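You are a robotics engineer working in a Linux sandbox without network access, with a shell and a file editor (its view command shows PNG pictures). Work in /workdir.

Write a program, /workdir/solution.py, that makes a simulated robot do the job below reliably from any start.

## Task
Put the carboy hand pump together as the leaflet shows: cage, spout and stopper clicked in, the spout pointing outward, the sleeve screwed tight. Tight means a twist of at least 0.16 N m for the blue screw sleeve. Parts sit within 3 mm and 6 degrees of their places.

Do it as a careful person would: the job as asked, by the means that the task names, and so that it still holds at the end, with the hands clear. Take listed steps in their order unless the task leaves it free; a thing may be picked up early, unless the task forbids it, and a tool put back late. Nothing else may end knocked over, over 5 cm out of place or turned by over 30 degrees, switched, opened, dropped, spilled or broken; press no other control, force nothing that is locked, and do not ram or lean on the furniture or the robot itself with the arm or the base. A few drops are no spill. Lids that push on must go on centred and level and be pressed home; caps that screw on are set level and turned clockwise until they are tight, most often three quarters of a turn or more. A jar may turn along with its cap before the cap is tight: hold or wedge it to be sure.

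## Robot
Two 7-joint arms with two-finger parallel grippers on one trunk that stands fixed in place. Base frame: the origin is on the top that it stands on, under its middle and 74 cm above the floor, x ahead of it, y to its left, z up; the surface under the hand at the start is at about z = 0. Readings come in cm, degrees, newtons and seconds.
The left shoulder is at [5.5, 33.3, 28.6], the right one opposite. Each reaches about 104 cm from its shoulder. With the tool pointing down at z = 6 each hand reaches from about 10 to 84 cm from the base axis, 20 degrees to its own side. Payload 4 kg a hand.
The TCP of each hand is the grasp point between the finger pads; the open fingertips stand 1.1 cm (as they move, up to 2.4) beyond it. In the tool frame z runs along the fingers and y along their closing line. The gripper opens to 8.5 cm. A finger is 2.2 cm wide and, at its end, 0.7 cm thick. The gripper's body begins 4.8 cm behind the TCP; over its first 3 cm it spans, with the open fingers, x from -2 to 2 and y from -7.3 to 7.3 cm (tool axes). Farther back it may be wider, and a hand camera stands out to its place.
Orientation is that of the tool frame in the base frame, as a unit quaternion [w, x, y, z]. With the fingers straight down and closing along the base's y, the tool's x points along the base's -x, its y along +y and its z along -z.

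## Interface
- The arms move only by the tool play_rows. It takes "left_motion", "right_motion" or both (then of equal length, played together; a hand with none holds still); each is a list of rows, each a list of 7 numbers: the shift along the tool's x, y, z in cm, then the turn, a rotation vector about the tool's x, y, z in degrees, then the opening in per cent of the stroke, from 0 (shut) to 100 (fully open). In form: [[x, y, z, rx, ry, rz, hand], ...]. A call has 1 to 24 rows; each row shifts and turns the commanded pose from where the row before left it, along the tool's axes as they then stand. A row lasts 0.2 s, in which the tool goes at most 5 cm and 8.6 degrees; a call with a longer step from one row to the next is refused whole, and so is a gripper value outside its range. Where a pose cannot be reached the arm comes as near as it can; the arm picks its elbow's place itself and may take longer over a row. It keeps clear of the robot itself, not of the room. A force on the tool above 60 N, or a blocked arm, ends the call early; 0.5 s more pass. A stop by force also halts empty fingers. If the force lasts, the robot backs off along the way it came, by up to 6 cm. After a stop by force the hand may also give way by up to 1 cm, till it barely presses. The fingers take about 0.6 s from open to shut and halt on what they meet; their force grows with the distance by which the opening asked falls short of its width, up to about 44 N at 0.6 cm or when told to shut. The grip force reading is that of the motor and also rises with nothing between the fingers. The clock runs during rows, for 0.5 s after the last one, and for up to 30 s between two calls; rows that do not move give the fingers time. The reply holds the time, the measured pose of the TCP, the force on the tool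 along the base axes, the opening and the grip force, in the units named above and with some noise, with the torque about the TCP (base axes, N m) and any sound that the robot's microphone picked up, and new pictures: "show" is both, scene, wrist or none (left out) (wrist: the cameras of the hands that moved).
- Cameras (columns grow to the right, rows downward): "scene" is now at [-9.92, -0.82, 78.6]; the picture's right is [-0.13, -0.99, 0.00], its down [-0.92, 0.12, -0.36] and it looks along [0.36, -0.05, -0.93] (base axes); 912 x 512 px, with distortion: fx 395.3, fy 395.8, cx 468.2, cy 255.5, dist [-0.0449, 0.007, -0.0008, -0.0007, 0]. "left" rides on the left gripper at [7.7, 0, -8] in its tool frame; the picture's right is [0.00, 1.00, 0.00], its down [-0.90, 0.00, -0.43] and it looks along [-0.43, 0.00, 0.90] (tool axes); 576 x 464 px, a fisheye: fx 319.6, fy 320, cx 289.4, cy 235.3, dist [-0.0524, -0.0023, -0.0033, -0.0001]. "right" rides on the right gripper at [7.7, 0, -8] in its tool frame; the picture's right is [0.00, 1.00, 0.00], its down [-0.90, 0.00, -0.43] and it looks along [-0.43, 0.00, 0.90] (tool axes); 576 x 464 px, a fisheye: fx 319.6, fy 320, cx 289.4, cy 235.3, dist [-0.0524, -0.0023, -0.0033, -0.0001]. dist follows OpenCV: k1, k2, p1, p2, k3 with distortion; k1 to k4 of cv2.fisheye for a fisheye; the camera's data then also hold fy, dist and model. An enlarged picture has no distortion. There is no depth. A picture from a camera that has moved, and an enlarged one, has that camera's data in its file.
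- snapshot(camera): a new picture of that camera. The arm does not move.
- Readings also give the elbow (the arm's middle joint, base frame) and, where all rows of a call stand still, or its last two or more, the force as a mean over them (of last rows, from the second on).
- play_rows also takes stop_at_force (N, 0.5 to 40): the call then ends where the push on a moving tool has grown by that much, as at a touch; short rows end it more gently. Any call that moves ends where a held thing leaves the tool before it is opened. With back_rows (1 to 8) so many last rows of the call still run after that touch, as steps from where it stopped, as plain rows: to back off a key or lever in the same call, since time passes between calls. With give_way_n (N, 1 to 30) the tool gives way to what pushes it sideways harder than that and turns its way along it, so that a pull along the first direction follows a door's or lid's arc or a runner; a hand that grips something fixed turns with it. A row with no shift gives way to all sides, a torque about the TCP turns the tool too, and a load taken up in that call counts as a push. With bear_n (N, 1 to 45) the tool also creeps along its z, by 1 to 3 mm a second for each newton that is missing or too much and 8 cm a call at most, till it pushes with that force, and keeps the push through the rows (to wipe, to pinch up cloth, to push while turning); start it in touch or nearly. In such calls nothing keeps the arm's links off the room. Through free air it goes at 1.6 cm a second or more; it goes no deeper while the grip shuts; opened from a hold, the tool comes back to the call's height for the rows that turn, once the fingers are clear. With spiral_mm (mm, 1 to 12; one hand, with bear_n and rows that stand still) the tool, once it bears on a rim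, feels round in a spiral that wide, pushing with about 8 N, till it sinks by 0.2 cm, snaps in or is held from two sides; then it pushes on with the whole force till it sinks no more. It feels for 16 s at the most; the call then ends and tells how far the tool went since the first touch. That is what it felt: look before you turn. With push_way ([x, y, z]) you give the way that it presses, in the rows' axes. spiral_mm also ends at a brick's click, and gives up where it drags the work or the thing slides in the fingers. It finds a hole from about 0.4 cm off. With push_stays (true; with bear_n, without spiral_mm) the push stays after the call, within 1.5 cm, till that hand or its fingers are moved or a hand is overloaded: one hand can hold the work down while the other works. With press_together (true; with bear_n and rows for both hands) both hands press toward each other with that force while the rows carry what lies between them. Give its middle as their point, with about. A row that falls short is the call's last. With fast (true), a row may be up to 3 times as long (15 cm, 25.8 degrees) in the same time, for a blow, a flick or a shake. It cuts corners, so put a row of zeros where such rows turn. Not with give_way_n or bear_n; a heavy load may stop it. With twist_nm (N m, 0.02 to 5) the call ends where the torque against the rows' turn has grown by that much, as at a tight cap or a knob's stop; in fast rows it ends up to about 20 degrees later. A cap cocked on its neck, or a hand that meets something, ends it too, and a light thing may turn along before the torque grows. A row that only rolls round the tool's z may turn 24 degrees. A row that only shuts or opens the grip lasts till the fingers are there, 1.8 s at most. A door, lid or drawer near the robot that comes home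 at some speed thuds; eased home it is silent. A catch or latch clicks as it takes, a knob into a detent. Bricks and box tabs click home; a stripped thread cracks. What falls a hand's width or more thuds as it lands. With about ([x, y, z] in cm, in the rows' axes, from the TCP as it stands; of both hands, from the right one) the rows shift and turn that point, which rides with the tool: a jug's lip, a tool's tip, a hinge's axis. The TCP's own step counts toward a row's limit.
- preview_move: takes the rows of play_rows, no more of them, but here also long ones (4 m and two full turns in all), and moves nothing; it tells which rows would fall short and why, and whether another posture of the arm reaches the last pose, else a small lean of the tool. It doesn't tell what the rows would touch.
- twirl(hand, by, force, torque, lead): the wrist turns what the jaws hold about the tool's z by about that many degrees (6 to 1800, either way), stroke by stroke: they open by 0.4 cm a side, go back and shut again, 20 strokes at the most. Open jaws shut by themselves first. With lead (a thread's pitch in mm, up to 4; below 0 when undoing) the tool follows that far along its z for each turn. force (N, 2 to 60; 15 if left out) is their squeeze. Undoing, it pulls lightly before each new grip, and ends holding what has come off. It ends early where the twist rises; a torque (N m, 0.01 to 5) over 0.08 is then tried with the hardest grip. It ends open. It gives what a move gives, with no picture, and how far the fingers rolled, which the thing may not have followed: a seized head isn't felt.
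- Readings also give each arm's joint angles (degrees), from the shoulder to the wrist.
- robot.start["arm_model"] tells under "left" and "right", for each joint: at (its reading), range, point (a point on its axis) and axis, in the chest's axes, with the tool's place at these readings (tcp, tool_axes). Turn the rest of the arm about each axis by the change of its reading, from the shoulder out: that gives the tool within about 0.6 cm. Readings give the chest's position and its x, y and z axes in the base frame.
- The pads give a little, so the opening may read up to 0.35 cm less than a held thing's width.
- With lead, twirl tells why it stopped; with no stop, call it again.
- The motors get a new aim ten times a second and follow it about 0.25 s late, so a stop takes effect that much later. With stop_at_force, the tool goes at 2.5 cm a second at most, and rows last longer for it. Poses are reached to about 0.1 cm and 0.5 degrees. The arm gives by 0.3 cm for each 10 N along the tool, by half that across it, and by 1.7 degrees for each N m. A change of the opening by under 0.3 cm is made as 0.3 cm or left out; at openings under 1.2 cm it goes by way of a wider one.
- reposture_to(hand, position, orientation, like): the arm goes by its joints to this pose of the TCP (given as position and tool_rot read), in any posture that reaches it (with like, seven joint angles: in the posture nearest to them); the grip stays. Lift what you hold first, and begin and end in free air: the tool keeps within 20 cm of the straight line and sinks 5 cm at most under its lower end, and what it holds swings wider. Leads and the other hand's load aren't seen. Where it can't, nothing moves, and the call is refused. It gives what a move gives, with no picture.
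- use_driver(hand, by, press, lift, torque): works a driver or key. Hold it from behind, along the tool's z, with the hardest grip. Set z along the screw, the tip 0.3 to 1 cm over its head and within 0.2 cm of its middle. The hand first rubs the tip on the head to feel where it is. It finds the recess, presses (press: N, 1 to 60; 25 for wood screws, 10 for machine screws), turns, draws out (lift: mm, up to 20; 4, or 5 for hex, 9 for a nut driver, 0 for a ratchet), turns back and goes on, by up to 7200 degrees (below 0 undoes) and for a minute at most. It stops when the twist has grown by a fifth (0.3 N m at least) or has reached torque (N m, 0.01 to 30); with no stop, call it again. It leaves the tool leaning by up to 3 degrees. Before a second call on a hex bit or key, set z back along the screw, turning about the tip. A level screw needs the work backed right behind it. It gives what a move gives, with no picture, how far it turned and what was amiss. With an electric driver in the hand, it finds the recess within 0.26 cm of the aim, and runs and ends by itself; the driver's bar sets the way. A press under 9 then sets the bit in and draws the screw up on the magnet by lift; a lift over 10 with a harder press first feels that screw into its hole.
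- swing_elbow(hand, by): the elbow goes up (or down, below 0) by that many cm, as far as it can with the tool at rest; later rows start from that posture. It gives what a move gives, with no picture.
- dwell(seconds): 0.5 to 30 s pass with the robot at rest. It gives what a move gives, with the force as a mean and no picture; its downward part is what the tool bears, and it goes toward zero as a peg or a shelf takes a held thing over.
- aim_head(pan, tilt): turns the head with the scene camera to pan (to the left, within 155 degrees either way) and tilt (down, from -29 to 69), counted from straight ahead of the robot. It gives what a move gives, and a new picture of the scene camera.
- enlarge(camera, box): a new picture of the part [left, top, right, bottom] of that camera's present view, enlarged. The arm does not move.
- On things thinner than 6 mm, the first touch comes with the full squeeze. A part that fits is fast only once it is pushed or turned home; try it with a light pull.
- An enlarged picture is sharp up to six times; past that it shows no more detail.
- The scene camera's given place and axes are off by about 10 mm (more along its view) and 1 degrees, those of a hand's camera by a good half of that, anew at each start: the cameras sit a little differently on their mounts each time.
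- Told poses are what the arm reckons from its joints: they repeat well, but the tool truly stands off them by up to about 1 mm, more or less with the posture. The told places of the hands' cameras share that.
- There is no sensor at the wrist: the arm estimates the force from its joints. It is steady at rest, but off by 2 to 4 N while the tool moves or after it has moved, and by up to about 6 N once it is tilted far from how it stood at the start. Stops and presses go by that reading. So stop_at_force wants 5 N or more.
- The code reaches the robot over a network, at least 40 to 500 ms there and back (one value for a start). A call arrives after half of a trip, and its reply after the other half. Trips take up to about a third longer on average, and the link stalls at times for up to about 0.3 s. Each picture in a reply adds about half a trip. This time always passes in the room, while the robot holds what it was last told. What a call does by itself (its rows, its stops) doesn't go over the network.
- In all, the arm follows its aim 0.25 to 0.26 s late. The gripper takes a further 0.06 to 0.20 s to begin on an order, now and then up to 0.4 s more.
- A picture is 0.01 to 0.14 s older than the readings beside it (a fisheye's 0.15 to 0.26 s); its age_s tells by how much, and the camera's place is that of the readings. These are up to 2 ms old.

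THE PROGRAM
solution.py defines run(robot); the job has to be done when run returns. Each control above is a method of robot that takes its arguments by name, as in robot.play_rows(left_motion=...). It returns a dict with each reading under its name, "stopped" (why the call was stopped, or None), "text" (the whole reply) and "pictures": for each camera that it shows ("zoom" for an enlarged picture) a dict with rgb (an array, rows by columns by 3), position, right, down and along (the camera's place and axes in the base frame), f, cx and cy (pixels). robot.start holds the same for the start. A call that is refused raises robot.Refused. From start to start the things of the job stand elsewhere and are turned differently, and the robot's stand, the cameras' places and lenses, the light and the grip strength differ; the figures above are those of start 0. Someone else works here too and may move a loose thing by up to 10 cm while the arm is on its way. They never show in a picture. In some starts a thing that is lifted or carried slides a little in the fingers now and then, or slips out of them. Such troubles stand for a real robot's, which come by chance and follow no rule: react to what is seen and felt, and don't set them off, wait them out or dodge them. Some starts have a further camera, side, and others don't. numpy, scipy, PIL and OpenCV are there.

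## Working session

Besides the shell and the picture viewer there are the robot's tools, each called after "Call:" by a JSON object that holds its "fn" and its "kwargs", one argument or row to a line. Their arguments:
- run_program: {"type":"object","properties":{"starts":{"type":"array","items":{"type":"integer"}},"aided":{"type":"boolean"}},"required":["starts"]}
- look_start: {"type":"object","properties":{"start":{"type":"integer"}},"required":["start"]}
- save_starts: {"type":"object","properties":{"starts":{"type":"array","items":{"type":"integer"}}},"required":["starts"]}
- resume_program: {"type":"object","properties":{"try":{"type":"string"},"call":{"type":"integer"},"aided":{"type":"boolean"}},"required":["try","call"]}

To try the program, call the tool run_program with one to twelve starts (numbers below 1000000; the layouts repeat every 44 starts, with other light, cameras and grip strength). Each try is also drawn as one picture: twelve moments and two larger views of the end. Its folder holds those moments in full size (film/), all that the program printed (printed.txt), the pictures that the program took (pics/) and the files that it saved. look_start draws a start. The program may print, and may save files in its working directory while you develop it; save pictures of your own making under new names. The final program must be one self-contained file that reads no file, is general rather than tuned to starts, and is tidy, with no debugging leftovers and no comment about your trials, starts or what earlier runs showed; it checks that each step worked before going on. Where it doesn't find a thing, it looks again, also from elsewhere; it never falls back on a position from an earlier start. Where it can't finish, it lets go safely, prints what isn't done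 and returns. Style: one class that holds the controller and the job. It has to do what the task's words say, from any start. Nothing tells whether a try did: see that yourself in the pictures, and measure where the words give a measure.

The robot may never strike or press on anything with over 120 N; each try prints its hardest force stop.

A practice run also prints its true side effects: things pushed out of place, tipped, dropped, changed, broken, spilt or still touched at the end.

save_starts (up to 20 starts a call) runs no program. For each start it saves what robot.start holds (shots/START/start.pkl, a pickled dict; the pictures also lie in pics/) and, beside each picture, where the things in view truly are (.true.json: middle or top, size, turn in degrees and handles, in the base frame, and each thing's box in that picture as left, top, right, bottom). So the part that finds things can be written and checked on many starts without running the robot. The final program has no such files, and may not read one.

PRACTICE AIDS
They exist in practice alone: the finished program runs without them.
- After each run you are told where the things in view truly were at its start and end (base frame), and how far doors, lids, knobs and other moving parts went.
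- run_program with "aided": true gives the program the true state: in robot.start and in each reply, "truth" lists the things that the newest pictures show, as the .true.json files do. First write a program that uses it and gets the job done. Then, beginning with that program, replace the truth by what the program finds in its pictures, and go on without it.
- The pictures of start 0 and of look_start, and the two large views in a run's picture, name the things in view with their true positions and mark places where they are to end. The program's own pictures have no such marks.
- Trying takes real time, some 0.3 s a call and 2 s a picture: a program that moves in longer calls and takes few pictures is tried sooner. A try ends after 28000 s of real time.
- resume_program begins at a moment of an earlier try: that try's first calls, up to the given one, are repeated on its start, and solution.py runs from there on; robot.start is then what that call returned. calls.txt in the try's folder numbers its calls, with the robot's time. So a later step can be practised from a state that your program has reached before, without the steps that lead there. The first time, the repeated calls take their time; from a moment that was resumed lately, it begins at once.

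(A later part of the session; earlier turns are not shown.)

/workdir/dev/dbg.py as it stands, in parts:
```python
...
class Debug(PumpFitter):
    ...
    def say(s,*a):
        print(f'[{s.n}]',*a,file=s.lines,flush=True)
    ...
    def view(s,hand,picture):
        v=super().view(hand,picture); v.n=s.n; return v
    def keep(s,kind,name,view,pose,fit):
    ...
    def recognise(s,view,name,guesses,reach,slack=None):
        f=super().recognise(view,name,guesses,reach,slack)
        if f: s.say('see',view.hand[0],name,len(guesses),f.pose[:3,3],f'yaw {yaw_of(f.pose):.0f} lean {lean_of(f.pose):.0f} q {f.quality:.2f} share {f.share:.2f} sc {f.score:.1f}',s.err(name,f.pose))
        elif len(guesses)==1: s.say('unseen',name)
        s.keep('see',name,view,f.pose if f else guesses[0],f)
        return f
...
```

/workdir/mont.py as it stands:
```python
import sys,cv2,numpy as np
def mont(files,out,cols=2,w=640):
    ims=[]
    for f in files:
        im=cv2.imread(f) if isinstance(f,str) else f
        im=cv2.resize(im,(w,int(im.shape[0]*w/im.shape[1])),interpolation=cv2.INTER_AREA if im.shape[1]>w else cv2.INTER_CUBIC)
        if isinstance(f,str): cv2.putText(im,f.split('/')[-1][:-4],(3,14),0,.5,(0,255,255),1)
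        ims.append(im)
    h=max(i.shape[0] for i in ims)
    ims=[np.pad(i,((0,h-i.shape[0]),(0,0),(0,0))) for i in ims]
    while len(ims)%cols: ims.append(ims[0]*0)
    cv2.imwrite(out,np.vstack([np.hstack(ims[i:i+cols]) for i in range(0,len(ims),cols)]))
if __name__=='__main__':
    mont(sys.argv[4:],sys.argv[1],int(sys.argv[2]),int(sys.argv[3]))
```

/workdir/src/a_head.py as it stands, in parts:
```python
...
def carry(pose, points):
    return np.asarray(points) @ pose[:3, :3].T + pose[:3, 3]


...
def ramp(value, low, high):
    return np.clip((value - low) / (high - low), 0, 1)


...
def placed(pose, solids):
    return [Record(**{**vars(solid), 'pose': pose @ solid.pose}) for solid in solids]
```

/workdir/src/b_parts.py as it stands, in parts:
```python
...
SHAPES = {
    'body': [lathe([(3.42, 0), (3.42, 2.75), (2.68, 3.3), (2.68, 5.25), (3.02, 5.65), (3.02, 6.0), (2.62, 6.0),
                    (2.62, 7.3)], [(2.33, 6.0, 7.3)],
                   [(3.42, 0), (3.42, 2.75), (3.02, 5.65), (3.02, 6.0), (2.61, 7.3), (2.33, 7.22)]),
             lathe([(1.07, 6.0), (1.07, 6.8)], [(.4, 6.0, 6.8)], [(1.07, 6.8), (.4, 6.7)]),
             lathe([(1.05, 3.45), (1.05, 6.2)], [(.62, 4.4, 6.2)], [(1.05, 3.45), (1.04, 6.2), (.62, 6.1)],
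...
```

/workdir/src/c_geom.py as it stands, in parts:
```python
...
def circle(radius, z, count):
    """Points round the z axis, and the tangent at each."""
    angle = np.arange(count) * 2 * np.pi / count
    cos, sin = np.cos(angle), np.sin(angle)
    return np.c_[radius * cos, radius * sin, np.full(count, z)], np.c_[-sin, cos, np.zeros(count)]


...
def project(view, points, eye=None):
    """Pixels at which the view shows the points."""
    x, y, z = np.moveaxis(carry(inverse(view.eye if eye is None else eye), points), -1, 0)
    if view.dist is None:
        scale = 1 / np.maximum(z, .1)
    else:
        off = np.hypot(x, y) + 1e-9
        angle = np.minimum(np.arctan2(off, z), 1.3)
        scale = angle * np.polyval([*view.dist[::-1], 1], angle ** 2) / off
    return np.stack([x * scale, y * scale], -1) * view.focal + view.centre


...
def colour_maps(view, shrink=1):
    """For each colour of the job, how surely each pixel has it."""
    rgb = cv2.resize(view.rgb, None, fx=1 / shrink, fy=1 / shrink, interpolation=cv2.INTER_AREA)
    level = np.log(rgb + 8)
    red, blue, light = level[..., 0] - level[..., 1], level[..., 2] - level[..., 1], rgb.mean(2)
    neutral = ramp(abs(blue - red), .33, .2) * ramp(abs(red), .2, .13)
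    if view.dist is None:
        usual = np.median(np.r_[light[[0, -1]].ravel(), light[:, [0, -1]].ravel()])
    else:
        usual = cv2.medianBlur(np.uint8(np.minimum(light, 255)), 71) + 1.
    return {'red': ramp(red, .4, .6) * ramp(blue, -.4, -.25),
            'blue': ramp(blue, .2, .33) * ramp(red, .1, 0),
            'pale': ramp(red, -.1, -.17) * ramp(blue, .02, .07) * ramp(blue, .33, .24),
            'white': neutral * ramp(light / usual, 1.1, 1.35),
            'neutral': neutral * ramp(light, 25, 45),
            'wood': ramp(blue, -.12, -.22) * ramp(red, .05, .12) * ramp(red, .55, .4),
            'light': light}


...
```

Call:
{"fn": "run_program", "kwargs": {
  "starts": [0,5,7,13],
  "aided": true
}}

```text
start 0: the program ran to its end; ended at 188 s after 85 calls; force stops 0; side effects: none; picture: runs/017_start0/film.png
truly, at the start (base frame, cm): hand pump body middle [19.0, 7.8, 3.7], turned -25.0 degrees; red mushroom valve middle [29.6, 32.5, 1.4], turned -9.0 degrees; pale blue bellows middle [17.7, 27.6, 2.7], turned 82.0 degrees; white push top middle [16.1, -15.3, 2.3], turned 162.0 degrees; white valve cage middle [24.2, 21.7, 1.7], turned -35.0 degrees; blue screw sleeve middle [26.5, -15.3, 3.1], turned -169.0 degrees; white spout middle [25.4, -23.4, 4.6], turned -2.0 degrees; red vent stopper middle [31.9, -25.2, 1.2], turned 130.0 degrees; hand pump leaflet middle [49.1, 3.1, 13.3], turned -89.0 degrees; spout parts tray middle [24.3, -18.5, 2.5], turned -92.0 degrees; valve parts tray middle [25.2, 28.2, 0.7], turned -89.0 degrees
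truly, at the end (base frame, cm): hand pump body middle [19.0, 7.8, 3.7], turned -25.0 degrees; red mushroom valve middle [29.6, 32.5, 1.4], turned -9.0 degrees; pale blue bellows middle [17.7, 27.6, 2.7], turned 82.0 degrees; white push top middle [16.1, -15.3, 2.3], turned 162.0 degrees; white valve cage middle [24.2, 21.7, 1.7], turned -35.0 degrees; blue screw sleeve middle [26.5, -15.3, 3.1], turned -169.0 degrees; white spout middle [25.4, -23.4, 4.6], turned -2.0 degrees; red vent stopper middle [31.9, -25.2, 1.2], turned 130.0 degrees; spout parts tray middle [24.3, -18.5, 2.5], turned -92.0 degrees; valve parts tray middle [25.2, 28.2, 0.7], turned -89.0 degrees; hand pump leaflet middle [49.1, 3.1, 13.3], turned -89.0 degrees
{'bellows': 'err [-0.13  0.14 -0.03] tilt 0/0', 'sleeve': 'err [0.12 0.07 0.02] tilt 0/0', 'spout': 'err [-0.02  0.09 -0.02 -0.68]', 'body': 'err [-0.12  0.06  0.01  0.04]', 'top': 'err [0.12 0.07 0.07] tilt 0/0', 'stopper': 'err [ 0.05 -0.02 -0.09] tilt 90/90', 'valve': 'err [-0.08  0.15  0.05] tilt 0/0', 'cage': 'err [47.2  37.32 -0.19] tilt 90/0'} missing []

start 5: the program ran to its end; ended at 176 s after 83 calls; force stops 0; side effects: none; picture: runs/017_start5/film.png
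truly, at the start (base frame, cm): hand pump body middle [24.0, -16.7, 3.7], turned 13.0 degrees; red mushroom valve middle [23.4, 11.9, 1.4], turned 20.0 degrees; pale blue bellows middle [29.0, 5.9, 2.7], turned -13.0 degrees; white push top middle [22.2, -33.5, 2.3], turned -84.0 degrees; white valve cage middle [24.5, 17.6, 1.7], turned -161.0 degrees; blue screw sleeve middle [35.2, -32.3, 3.1], turned -84.0 degrees; white spout middle [30.9, -41.4, 4.6], turned 6.0 degrees; red vent stopper middle [28.1, -35.1, 1.2], turned -25.0 degrees; hand pump leaflet middle [54.5, -2.4, 13.3], turned -92.0 degrees; spout parts tray middle [29.1, -36.7, 2.5], turned -84.0 degrees
truly, at the end (base frame, cm): hand pump body middle [24.0, -16.7, 3.7], turned 13.0 degrees; red mushroom valve middle [23.4, 11.9, 1.4], turned 20.0 degrees; pale blue bellows middle [29.0, 5.9, 2.7], turned -13.0 degrees; white push top middle [22.2, -33.5, 2.3], turned -84.0 degrees; white valve cage middle [24.5, 17.6, 1.7], turned -161.0 degrees; blue screw sleeve middle [35.2, -32.3, 3.1], turned -84.0 degrees; white spout middle [30.9, -41.4, 4.6], turned 6.0 degrees; red vent stopper middle [28.1, -35.1, 1.2], turned -25.0 degrees; valve parts tray middle [22.9, 11.3, 0.7], turned -83.0 degrees; spout parts tray middle [29.1, -36.7, 2.5], turned -84.0 degrees; hand pump leaflet middle [54.5, -2.4, 13.3], turned -92.0 degrees
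{'sleeve': 'err [0.07 0.11 0.04] tilt 0/0', 'bellows': 'err [ 0.05 -0.05 -0.08] tilt 0/0', 'body': 'err [0.06 0.05 0.   0.57]', 'valve': 'err [ 0.04 -0.03  0.04] tilt 0/0', 'stopper': 'err [ 0.1  -0.03 -0.06] tilt 90/90', 'top': 'err [0.12 0.1  0.  ] tilt 0/0', 'spout': 'err [ 0.07 -0.05 -0.04  0.14]', 'cage': 'err [ 0.06 -0.05 -0.  ] tilt 0/0'} missing []

start 7: the program ran to its end; ended at 104 s after 50 calls; force stops 0; side effects: none; picture: runs/017_start7/film.png
truly, at the start (base frame, cm): hand pump body middle [46.4, -4.2, 3.7], turned -56.0 degrees; red mushroom valve middle [26.7, -8.3, 1.4], turned 160.0 degrees; pale blue bellows middle [29.0, -2.3, 2.7], turned -5.0 degrees; white push top middle [66.2, -2.7, 2.3], turned -91.0 degrees; white valve cage middle [21.9, 8.1, 1.7], turned -37.0 degrees; blue screw sleeve middle [64.3, 7.6, 3.1], turned 144.0 degrees; white spout middle [73.8, -0.8, 4.6], turned 83.0 degrees; red vent stopper middle [71.4, -7.1, 1.2], turned -77.0 degrees; hand pump leaflet middle [44.9, 23.6, 13.3], turned 0.0 degrees; valve parts tray middle [27.0, -0.6, 0.7], turned -4.0 degrees; spout parts tray middle [68.9, -1.5, 2.5], turned -6.0 degrees
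truly, at the end (base frame, cm): hand pump body middle [43.8, -8.5, 3.7], turned -54.0 degrees; red mushroom valve middle [26.7, -8.3, 1.4], turned 160.0 degrees; pale blue bellows middle [29.0, -2.3, 2.7], turned -5.0 degrees; white push top middle [66.2, -2.7, 2.3], turned -91.0 degrees; white valve cage middle [21.9, 8.1, 1.7], turned -37.0 degrees; blue screw sleeve middle [64.3, 7.6, 3.1], turned 144.0 degrees; white spout middle [73.8, -0.8, 4.6], turned 83.0 degrees; red vent stopper middle [71.4, -7.1, 1.2], turned -77.0 degrees; hand pump leaflet middle [44.9, 23.6, 13.3], turned 0.0 degrees; valve parts tray middle [27.0, -0.6, 0.7], turned -4.0 degrees; spout parts tray middle [68.9, -1.5, 2.5], turned -6.0 degrees
truly, parts that move: carboy pump slides from 0 (shut) to 30 (open) mm: -0 at the start, -0 to -0 on the way, -0 at the end
Traceback (most recent call last):
  File "solution.py", line 1040, in run
    for h in OTHER: d.calibrate(h)
                    ~~~~~~~~~~~^^^
  File "solution.py", line 1030, in calibrate
    super().calibrate(hand); s.say('mount',hand,s.mount[hand],s.err('body',s.poses['body']))
    ~~~~~~~~~~~~~~~~~^^^^^^
  File "solution.py", line 966, in calibrate
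    raise Setback('the body is not where it was')
<run_path>.Setback: the body is not where it was
Traceback (most recent call last):
  File "solution.py", line 1040, in run
    for h in OTHER: d.calibrate(h)
                    ~~~~~~~~~~~^^^
  File "solution.py", line 1030, in calibrate
    super().calibrate(hand); s.say('mount',hand,s.mount[hand],s.err('body',s.poses['body']))
    ~~~~~~~~~~~~~~~~~^^^^^^
  File "solution.py", line 966, in calibrate
    raise Setback('the body is not where it was')
<run_path>.Setback: the body is not where it was

start 13: the program ran to its end; ended at 187 s after 93 calls; force stops 0; side effects: none; picture: runs/017_start13/film.png
truly, at the start (base frame, cm): hand pump body middle [27.9, -7.2, 3.7], turned 157.0 degrees; red mushroom valve middle [29.8, 21.3, 1.4], turned 78.0 degrees; pale blue bellows middle [38.7, 10.3, 2.7], turned 162.0 degrees; white push top middle [22.3, -25.8, 2.3], turned -81.0 degrees; white valve cage middle [21.1, 19.0, 1.7], turned 101.0 degrees; blue screw sleeve middle [34.2, -28.2, 3.1], turned -108.0 degrees; white spout middle [26.6, -34.8, 4.6], turned -18.0 degrees; red vent stopper middle [29.8, -23.4, 1.2], turned -54.0 degrees; valve parts tray middle [30.0, 16.0, 0.7], turned -90.0 degrees; hand pump leaflet middle [53.9, -8.5, 13.3], turned -90.0 degrees; spout parts tray middle [26.9, -29.8, 2.5], turned -108.0 degrees
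truly, at the end (base frame, cm): hand pump body middle [27.9, -7.2, 3.7], turned 157.0 degrees; red mushroom valve middle [29.8, 21.3, 1.4], turned 78.0 degrees; pale blue bellows middle [38.7, 10.3, 2.7], turned 162.0 degrees; white push top middle [22.3, -25.8, 2.3], turned -81.0 degrees; white valve cage middle [21.1, 19.0, 1.7], turned 101.0 degrees; blue screw sleeve middle [34.2, -28.2, 3.1], turned -108.0 degrees; white spout middle [26.6, -34.8, 4.6], turned -18.0 degrees; red vent stopper middle [29.8, -23.4, 1.2], turned -54.0 degrees; valve parts tray middle [30.0, 16.0, 0.7], turned -90.0 degrees; spout parts tray middle [26.9, -29.8, 2.5], turned -108.0 degrees; hand pump leaflet middle [53.9, -8.5, 13.3], turned -90.0 degrees
{'bellows': 'err [ 0.01 -0.03 -0.03] tilt 0/0', 'valve': 'err [-0.03 -0.    0.02] tilt 0/0', 'top': 'err [-0.05 -0.13  0.14] tilt 0/0', 'sleeve': 'err [ 0.05 -0.11  0.05] tilt 0/0', 'body': 'err [-0.09 -0.07 -0.01 -0.36]', 'cage': 'err [-0.15 -0.08 -0.01] tilt 0/0', 'stopper': 'err [ 0.05 -0.17 -0.08] tilt 90/90', 'spout': 'err [-0.03 -0.2  -0.03  0.12]'} missing []
```

```bash
cd /workdir; wc -l src/*.py; cut -c1-200 runs/017_start0/log.txt; cut -c1-250 runs/017_start7/log.txt | head -30
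```

```text
   83 src/a_head.py
   47 src/b_parts.py
  300 src/c_geom.py
  121 src/d_arm.py
  432 src/e_class.py
  983 total
[2] route right [ 27.92 -18.9   36.  ] [ 32  -7   0 103   0  84 148] 2 0.0s
[5] route left [27.93 18.89 36.01] [ 32  -7   0 103   0  84 148] 2 0.1s
[9] leaflet (array([40.5,  2. ]), 0) trays [] [([49.1, 3.1], -89.0), ([24.3, -18.5], -92.0), ([25.2, 28.2], -89.0)]
[11] see r body 24 [18.34  9.4   0.04] yaw -25 lean 0 q 0.57 share 0.77 sc 21.8 err [-0.29  1.42  0.04  0.28]
[11] route right [ 27.99 -32.87  36.  ] [  0 -13   0 108   0  85  50] 2 0.0s
[13] route left [14.71  3.3  24.  ] [ 73   5   0 115   0  60 -43] 2 0.0s
[17] see l body 1 [18.59  9.04  1.12] yaw -25 lean 1 q 0.77 share 0.84 sc 48.9 err [-0.03  1.07  1.12  0.48]
[17] route left [21.77 12.85 16.  ] [ 52   6   0 132   0  42  -7] 2 0.0s
[19] see l body 1 [18.8   8.84  0.99] yaw -25 lean 1 q 0.80 share 0.82 sc 51.4 err [0.18 0.87 0.99 0.36]
[19] route left [18.22  9.33 15.  ] [ 62   9   0 131   0  40 133] 2 0.0s
[22] see l body 1 [18.98  7.07  1.04] yaw -25 lean 1 q 0.83 share 0.84 sc 55.2 err [ 0.36 -0.9   1.04  0.34]
[22] route left [22.56 13.51 14.4 ] [ 17  18   0 132 -35  50 146] 2 0.0s
[25] see l body 1 [19.85  8.13  0.69] yaw -25 lean 0 q 0.79 share 0.83 sc 51.6 err [1.22 0.15 0.69 0.47]
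[25] route left [20.76  4.94 14.88] [ 61  31   0 102  -1  72  -1] 2 0.0s
[29] see l body 1 [19.28  8.43  1.15] yaw -25 lean 1 q 0.80 share 0.85 sc 48.3 err [0.65 0.45 1.15 0.19]
[29] mount left [ 0.57 -0.69  0.7   0.55  0.41  0.65] err [ 0.03 -0.03  0.04 -0.05]
[29] route left [28.   32.87 36.01] [  0 -13   0 108   0  85  50] 2 0.0s
[32] route right [24.59  4.49 24.  ] [63 19  0 97  0 65 -3] 2 0.0s
[36] see r body 1 [19.46  7.95  0.69] yaw -25 lean 0 q 0.77 share 0.87 sc 50.2 err [ 0.84 -0.02  0.69 -0.2 ]
[36] route right [13.69  6.66 16.  ] [ 79  23   0 107   0  50  26] 2 0.0s
[38] see r body 1 [19.32  8.51  0.8 ] yaw -25 lean 0 q 0.78 share 0.83 sc 49.3 err [ 0.69  0.54  0.8  -0.08]
[38] route right [18.52  7.97 15.  ] [  73   27    0  104    0   50 -133] 2 0.0s
[42] see r body 1 [18.25  7.39  0.8 ] yaw -25 lean 1 q 0.81 share 0.83 sc 52.6 err [-0.38 -0.58  0.8  -0.  ]
[42] route right [24.35  6.48 14.41] [ 47  37   0  95 -29  66 134] 2 0.0s
[47] see r body 1 [18.94  8.63  0.85] yaw -25 lean 0 q 0.82 share 0.79 sc 51.8 err [ 0.32  0.66  0.85 -0.2 ]
[47] route right [23.44  9.32 14.89] [ 57  42   0  80 -17  77 -35] 2 0.0s
[51] see r body 1 [19.43  7.45  0.48] yaw -25 lean 0 q 0.77 share 0.95 sc 46.0 err [ 0.8  -0.53  0.48 -0.02]
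[51] mount right [-0.6   0.08  0.8   0.22 -0.23 -0.03] err [ 0.07  0.01  0.04 -0.15]
[51] route right [ 27.92 -18.9   36.  ] [ 32  -7   0 103   0  84 148] 2 0.0s
[55] route left [27.93 18.89 36.01] [ 32  -7   0 103   0  84 148] 2 0.0s
[58] leaflet (array([39.5,  3. ]), 0) trays [(array([ 24.5, -18.5]), 178), (array([25. , 28.5]), 0)] [([49.1, 3.1], -89.0), ([24.3, -18.5], -92.0), ([25.2, 28.2], -89.0)]
[60] see r top 50 [ 16.22 -15.23   0.52] yaw -0 lean 0 q 0.72 share 0.77 sc 18.8 err [0.12 0.07 0.07] tilt 0/0
[61] see r spout 72 [ 22.24 -23.2    0.48] yaw -3 lean 0 q 0.87 share 0.76 sc 15.1 err [-0.02  0.09 -0.02 -0.68]
[71] see r cage 26 [22.91 21.89  1.92] yaw -2 lean 90 q 0.59 share 0.45 sc 5.7 err [0.01 0.16 0.22] tilt 90/0
[79] see l cage 26 [71.46 60.32  1.51] yaw -82 lean 90 q 0.53 share 0.82 sc 0.7 err [47.2  37.32 -0.19] tilt 90/0
[80] see l bellows 25 [17.57 27.74  0.37] yaw -0 lean 0 q 0.88 share 0.92 sc 21.4 err [-0.13  0.14 -0.03] tilt 0/0
[81] see r sleeve 26 [ 26.62 -15.23   0.47] yaw -0 lean 0 q 0.78 share 0.95 sc 29.1 err [0.12 0.07 0.02] tilt 0/0
[82] see l body 24 [18.5   8.03  0.01] yaw -25 lean 0 q 0.80 share 0.61 sc 56.3 err [-0.12  0.06  0.01  0.04]
[83] see r stopper 26 [ 30.95 -25.25   1.11] yaw 2 lean 90 q 0.73 share 0.70 sc 5.2 err [ 0.05 -0.02 -0.09] tilt 90/90
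[84] see l valve 50 [29.52 32.65  0.45] yaw -0 lean 0 q 0.68 share 0.80 sc 6.0 err [-0.08  0.15  0.05] tilt 0/0
[85] see l stopper 26 [ 69.51 -60.95   0.8 ] yaw -165 lean 90 q 0.53 share 0.45 sc 1.7 err [ 36.61 -35.71  -0.4 ] tilt 90/90
[2] route left [27.94 18.89 36.  ] [ 32  -7   0 103   0  84 148] 2 0.1s
[6] route right [ 27.93 -18.9   35.99] [ 32  -7   0 103   0  84 148] 2 0.0s
[10] leaflet (array([44.5, 14. ]), 87) trays [(array([27.,  0.]), 86), (array([68., -2.]), 90)] [([44.9, 23.6], 0.0), ([27.0, -0.6], -4.0), ([68.9, -1.5], -6.0)]
[12] see r body 24 [46.41 -3.3  -0.01] yaw -55 lean 0 q 0.73 share 0.75 sc 39.7 err [ 0.24  0.55 -0.01  0.59]
[13] route right [ 27.98 -32.87  35.99] [  0 -13   0 108   0  85  50] 2 0.0s
[15] route left [39.56 -5.19 24.  ] [49 30  0 79  0 71 26] 2 0.0s
[18] see l body 1 [47.11 -3.98 -0.18] yaw -56 lean 1 q 0.73 share 0.77 sc 44.1 err [ 0.94 -0.13 -0.18  0.15]
[18] route left [50.67 -0.9  16.  ] [37 41  0 74  0 65 23] 2 0.0s
[20] see l body 1 [46.88 -3.71 -0.26] yaw -56 lean 1 q 0.77 share 0.79 sc 49.2 err [ 0.72  0.15 -0.26 -0.17]
[20] route left [46.32 -3.4  15.  ] [  42   39    0   79    0   61 -132] 2 0.0s
[24] see l body 1 [45.41 -3.62 -0.26] yaw -56 lean 1 q 0.71 share 0.78 sc 40.7 err [-0.76  0.23 -0.26  0.01]
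[24] route left [50.62  0.82 14.4 ] [ 21  49   0  69 -28  77 124] 2 0.0s
[29] see l body 1 [46.42 -4.64 -0.01] yaw -56 lean 1 q 0.82 share 0.74 sc 56.6 err [ 0.25 -0.78 -0.01  0.21]
[29] route left [49.95  0.18 14.89] [ 24  46   0  72 -24  73 -59] 2 0.0s
[33] see l body 1 [45.69 -3.3  -0.33] yaw -57 lean 1 q 0.70 share 0.81 sc 40.2 err [-0.48  0.55 -0.33 -0.52]
[33] mount left [ 0.5  -0.   -0.18 -0.77  0.51  0.57] err [-0.   -0.04 -0.01 -0.32]
[33] route left [28.01 32.88 36.  ] [  0 -13   0 108   0  85  50] 2 0.0s
[36] route right [49.59 -9.84 23.99] [28 28  0 82  0 70  2] 2 0.0s
[40] see r body 1 [46.11 -4.32  0.1 ] yaw -56 lean 1 q 0.77 share 0.85 sc 50.3 err [-0.06 -0.46  0.1   0.45]
[40] route right [42.52 -0.27 16.  ] [42 33  0 90  0 57  3] 2 0.0s
[42] see r body 1 [46.29 -4.3  -0.03] yaw -55 lean 1 q 0.77 share 0.83 sc 48.1 err [ 0.13 -0.45 -0.03  0.76]
[42] route right [46.08 -3.8  15.  ] [ 36  34   0  90   0  56 129] 2 0.0s
[45] see r body 1 [46.51 -3.56  0.02] yaw -55 lean 0 q 0.72 share 0.84 sc 41.8 err [0.35 0.3  0.02 0.59]
[45] route right [50.37 -8.02 14.4 ] [ 14  46   0  76 -26  76 131] 2 0.0s
[47] see r body 1 [46.66 -3.71 -0.  ] yaw -56 lean 1 q 0.81 share 0.78 sc 49.4 err [ 0.49  0.15 -0.    0.38]
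[47] route right [44.74  1.06 14.86] [53 47  0 71 20 79 46] 2 0.0s
[50] see r body 1 [44.01 -8.42  0.1 ] yaw -53 lean 0 q 0.77 share 0.87 sc 44.7 err [ 0.45 -0.25  0.1   0.55]
[50] Traceback (most recent call last):
  File "solution.py", line 1040, in run
    for h in OTHER: d.calibrate(h)
```

```bash
cd /workdir; ls runs/017_start0/pics | grep png | tr '\n' ' '; python3 mont.py m.png 6 300 $(ls runs/017_start0/pics/0{5[3-9],6?,7?}_*.png)
```

```text
000_left.png 000_right.png 000_scene.png 006_right.png 011_left.png 012_zoom.png 014_zoom.png 023_zoom.png 025_zoom.png 029_zoom.png 033_zoom.png 039_zoom.png 048_zoom.png 051_zoom.png 056_zoom.png 063_zoom.png 069_zoom.png 074_right.png 078_left.png 079_zoom.png 080_zoom.png 082_zoom.png 083_zoom.png 084_zoom.png 085_zoom.png 086_zoom.png 087_zoom.png 089_zoom.png 090_zoom.png 091_zoom.png 092_zoom.png 093_zoom.png 094_zoom.png 095_zoom.png 097_zoom.png 098_zoom.png 099_zoom.png 100_zoom.png 101_zoom.png 102_zoom.png 103_zoom.png 105_zoom.png 106_zoom.png 107_zoom.png 108_zoom.png 109_zoom.png 
```

View /workdir/m.png

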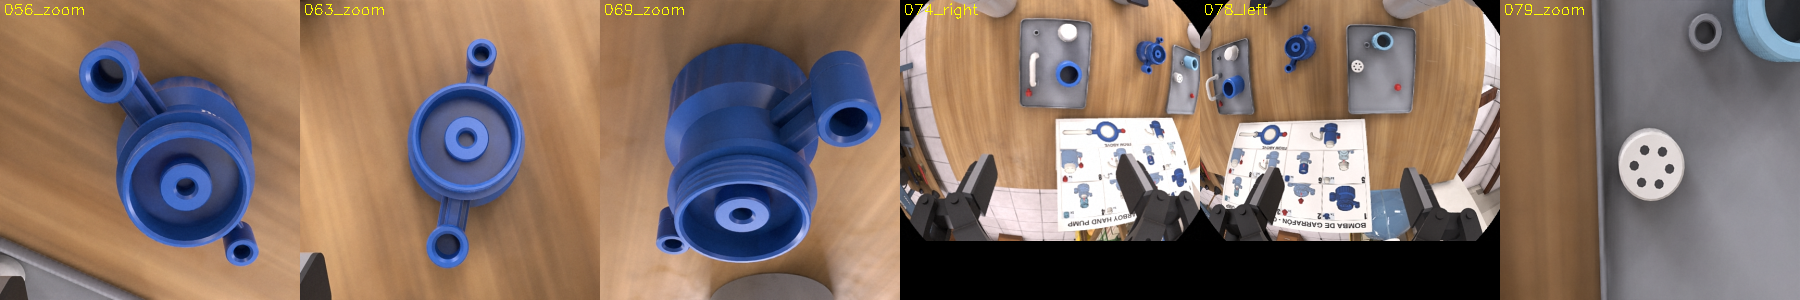

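```bash
cd /workdir; python3 - <<'E'
s=open('src/c_geom.py').read()
s=s.replace('''    if view.dist is None:
        usual = np.median(np.r_[light[[0, -1]].ravel(), light[:, [0, -1]].ravel()])
    else:
        usual = cv2.medianBlur(np.uint8(np.minimum(light, 255)), 71) + 1.
''','''    if view.dist is None:
        grey = light * (neutral > .5)
        border, brightest = np.r_[grey[[0, -1]].ravel(), grey[:, [0, -1]].ravel()], np.percentile(grey, 99.7) + 1
        usual = np.median(border[border > 60]) if (border > 60).mean() > .15 else brightest / 2
        limit = np.clip(np.sqrt(usual * brightest), 1.1 * usual, 1.3 * usual)
    else:
        limit = 1.25 * cv2.medianBlur(np.uint8(np.minimum(light, 255)), 51) + 1
''').replace("ramp(light / usual, 1.1, 1.35)","ramp(light / limit, .9, 1.1)")
open('src/c_geom.py','w').write(s)
s=open('dev/dbg.py').read()
s=s.replace("v=super().view(hand,picture); v.n=s.n; return v","v=super().view(hand,picture); v.n=s.n; v.k=s.k=getattr(s,'k',-1)+1; return v")
s=s.replace("s.say('see',view.hand[0]","s.say(f'see#{view.k}',view.hand[0]").replace("s.say('unseen',name)","s.say(f'unseen#{view.k}',name)")
open('dev/dbg.py','w').write(s)
E
cat > dev/rp.py <<'E'
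import pickle,sys,numpy as np,cv2,glob,json,os
sys.path.insert(0,'/workdir')
from mont import mont
np.set_printoptions(precision=2,suppress=True,linewidth=200)
for f in sorted(glob.glob('/workdir/src/*.py')): exec(compile(open(f).read(),f,'exec'))
def files(run): return [f for f in sorted(glob.glob(f'/workdir/runs/{run}/pics/*.png'),key=lambda f:int(os.path.basename(f).split('_')[0])) if not os.path.basename(f).startswith('000')]
def entries(run):
    F=files(run)
    for e in pickle.load(open(f'/workdir/runs/{run}/log.pkl','rb')):
        e['file']=F[e['view']['k']] if 'k' in e['view'] else None; e['run']=run
        yield e
def view_of(e):
    return Record(**e['view'],rgb=np.float32(cv2.imread(e['file'])[...,::-1]*e['gain']))
def overlay(view,fit,scale=1,text=''):
    im=np.uint8(np.clip(view.rgb[...,::-1],0,255)).copy(); im=cv2.resize(im,None,fx=scale,fy=scale,interpolation=cv2.INTER_CUBIC)
    if hasattr(fit,'points'):
        for p,h in zip(project(view,carry(fit.pose,fit.points)),fit.hit):
            cv2.circle(im,tuple(np.int32(((p+.5)*scale-.5)*16)),20,(0,255,0) if h>.5 else (0,200,255),-1,cv2.LINE_AA,4)
    cv2.putText(im,text,(4,22),0,.7,(0,255,255),2)
    return im
def solids_of(e):
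    return SHAPES[e['name']]+([s for n,T in e['fitted'].items() for s in placed(T,SHAPES[n])] if e['name']=='body' else [])
def others_of(e):
    return [s for l in e['held'].values() if l and l[0]!=e['name'] for s in placed(l[1],SHAPES[l[0]])]
E
cat > dev/v3.py <<'E'
from rp import *
ims=[]
for run in ('017_start0','017_start5','017_start13'):
    F=files(run); E=list(pickle.load(open(f'/workdir/runs/{run}/log.pkl','rb')))
    ns=sorted({e['n'] for e in E}); Z=[f for f in F if 'zoom' in f]; assert len(ns)==len(Z)
    for e in E:
        e['file']=Z[ns.index(e['n'])]
        if e['name']=='cage':
            v=view_of(e); m=colour_maps(v,4)['white']
            ims.append(np.hstack([cv2.resize(np.uint8(np.clip(v.rgb[...,::-1],0,255)),(144,144)),np.uint8(np.dstack([m]*3)*255)]))
mont(ims[:48],'/workdir/m.png',6,288)
E
cd dev; python3 v3.py
```

```text
(no output)
```

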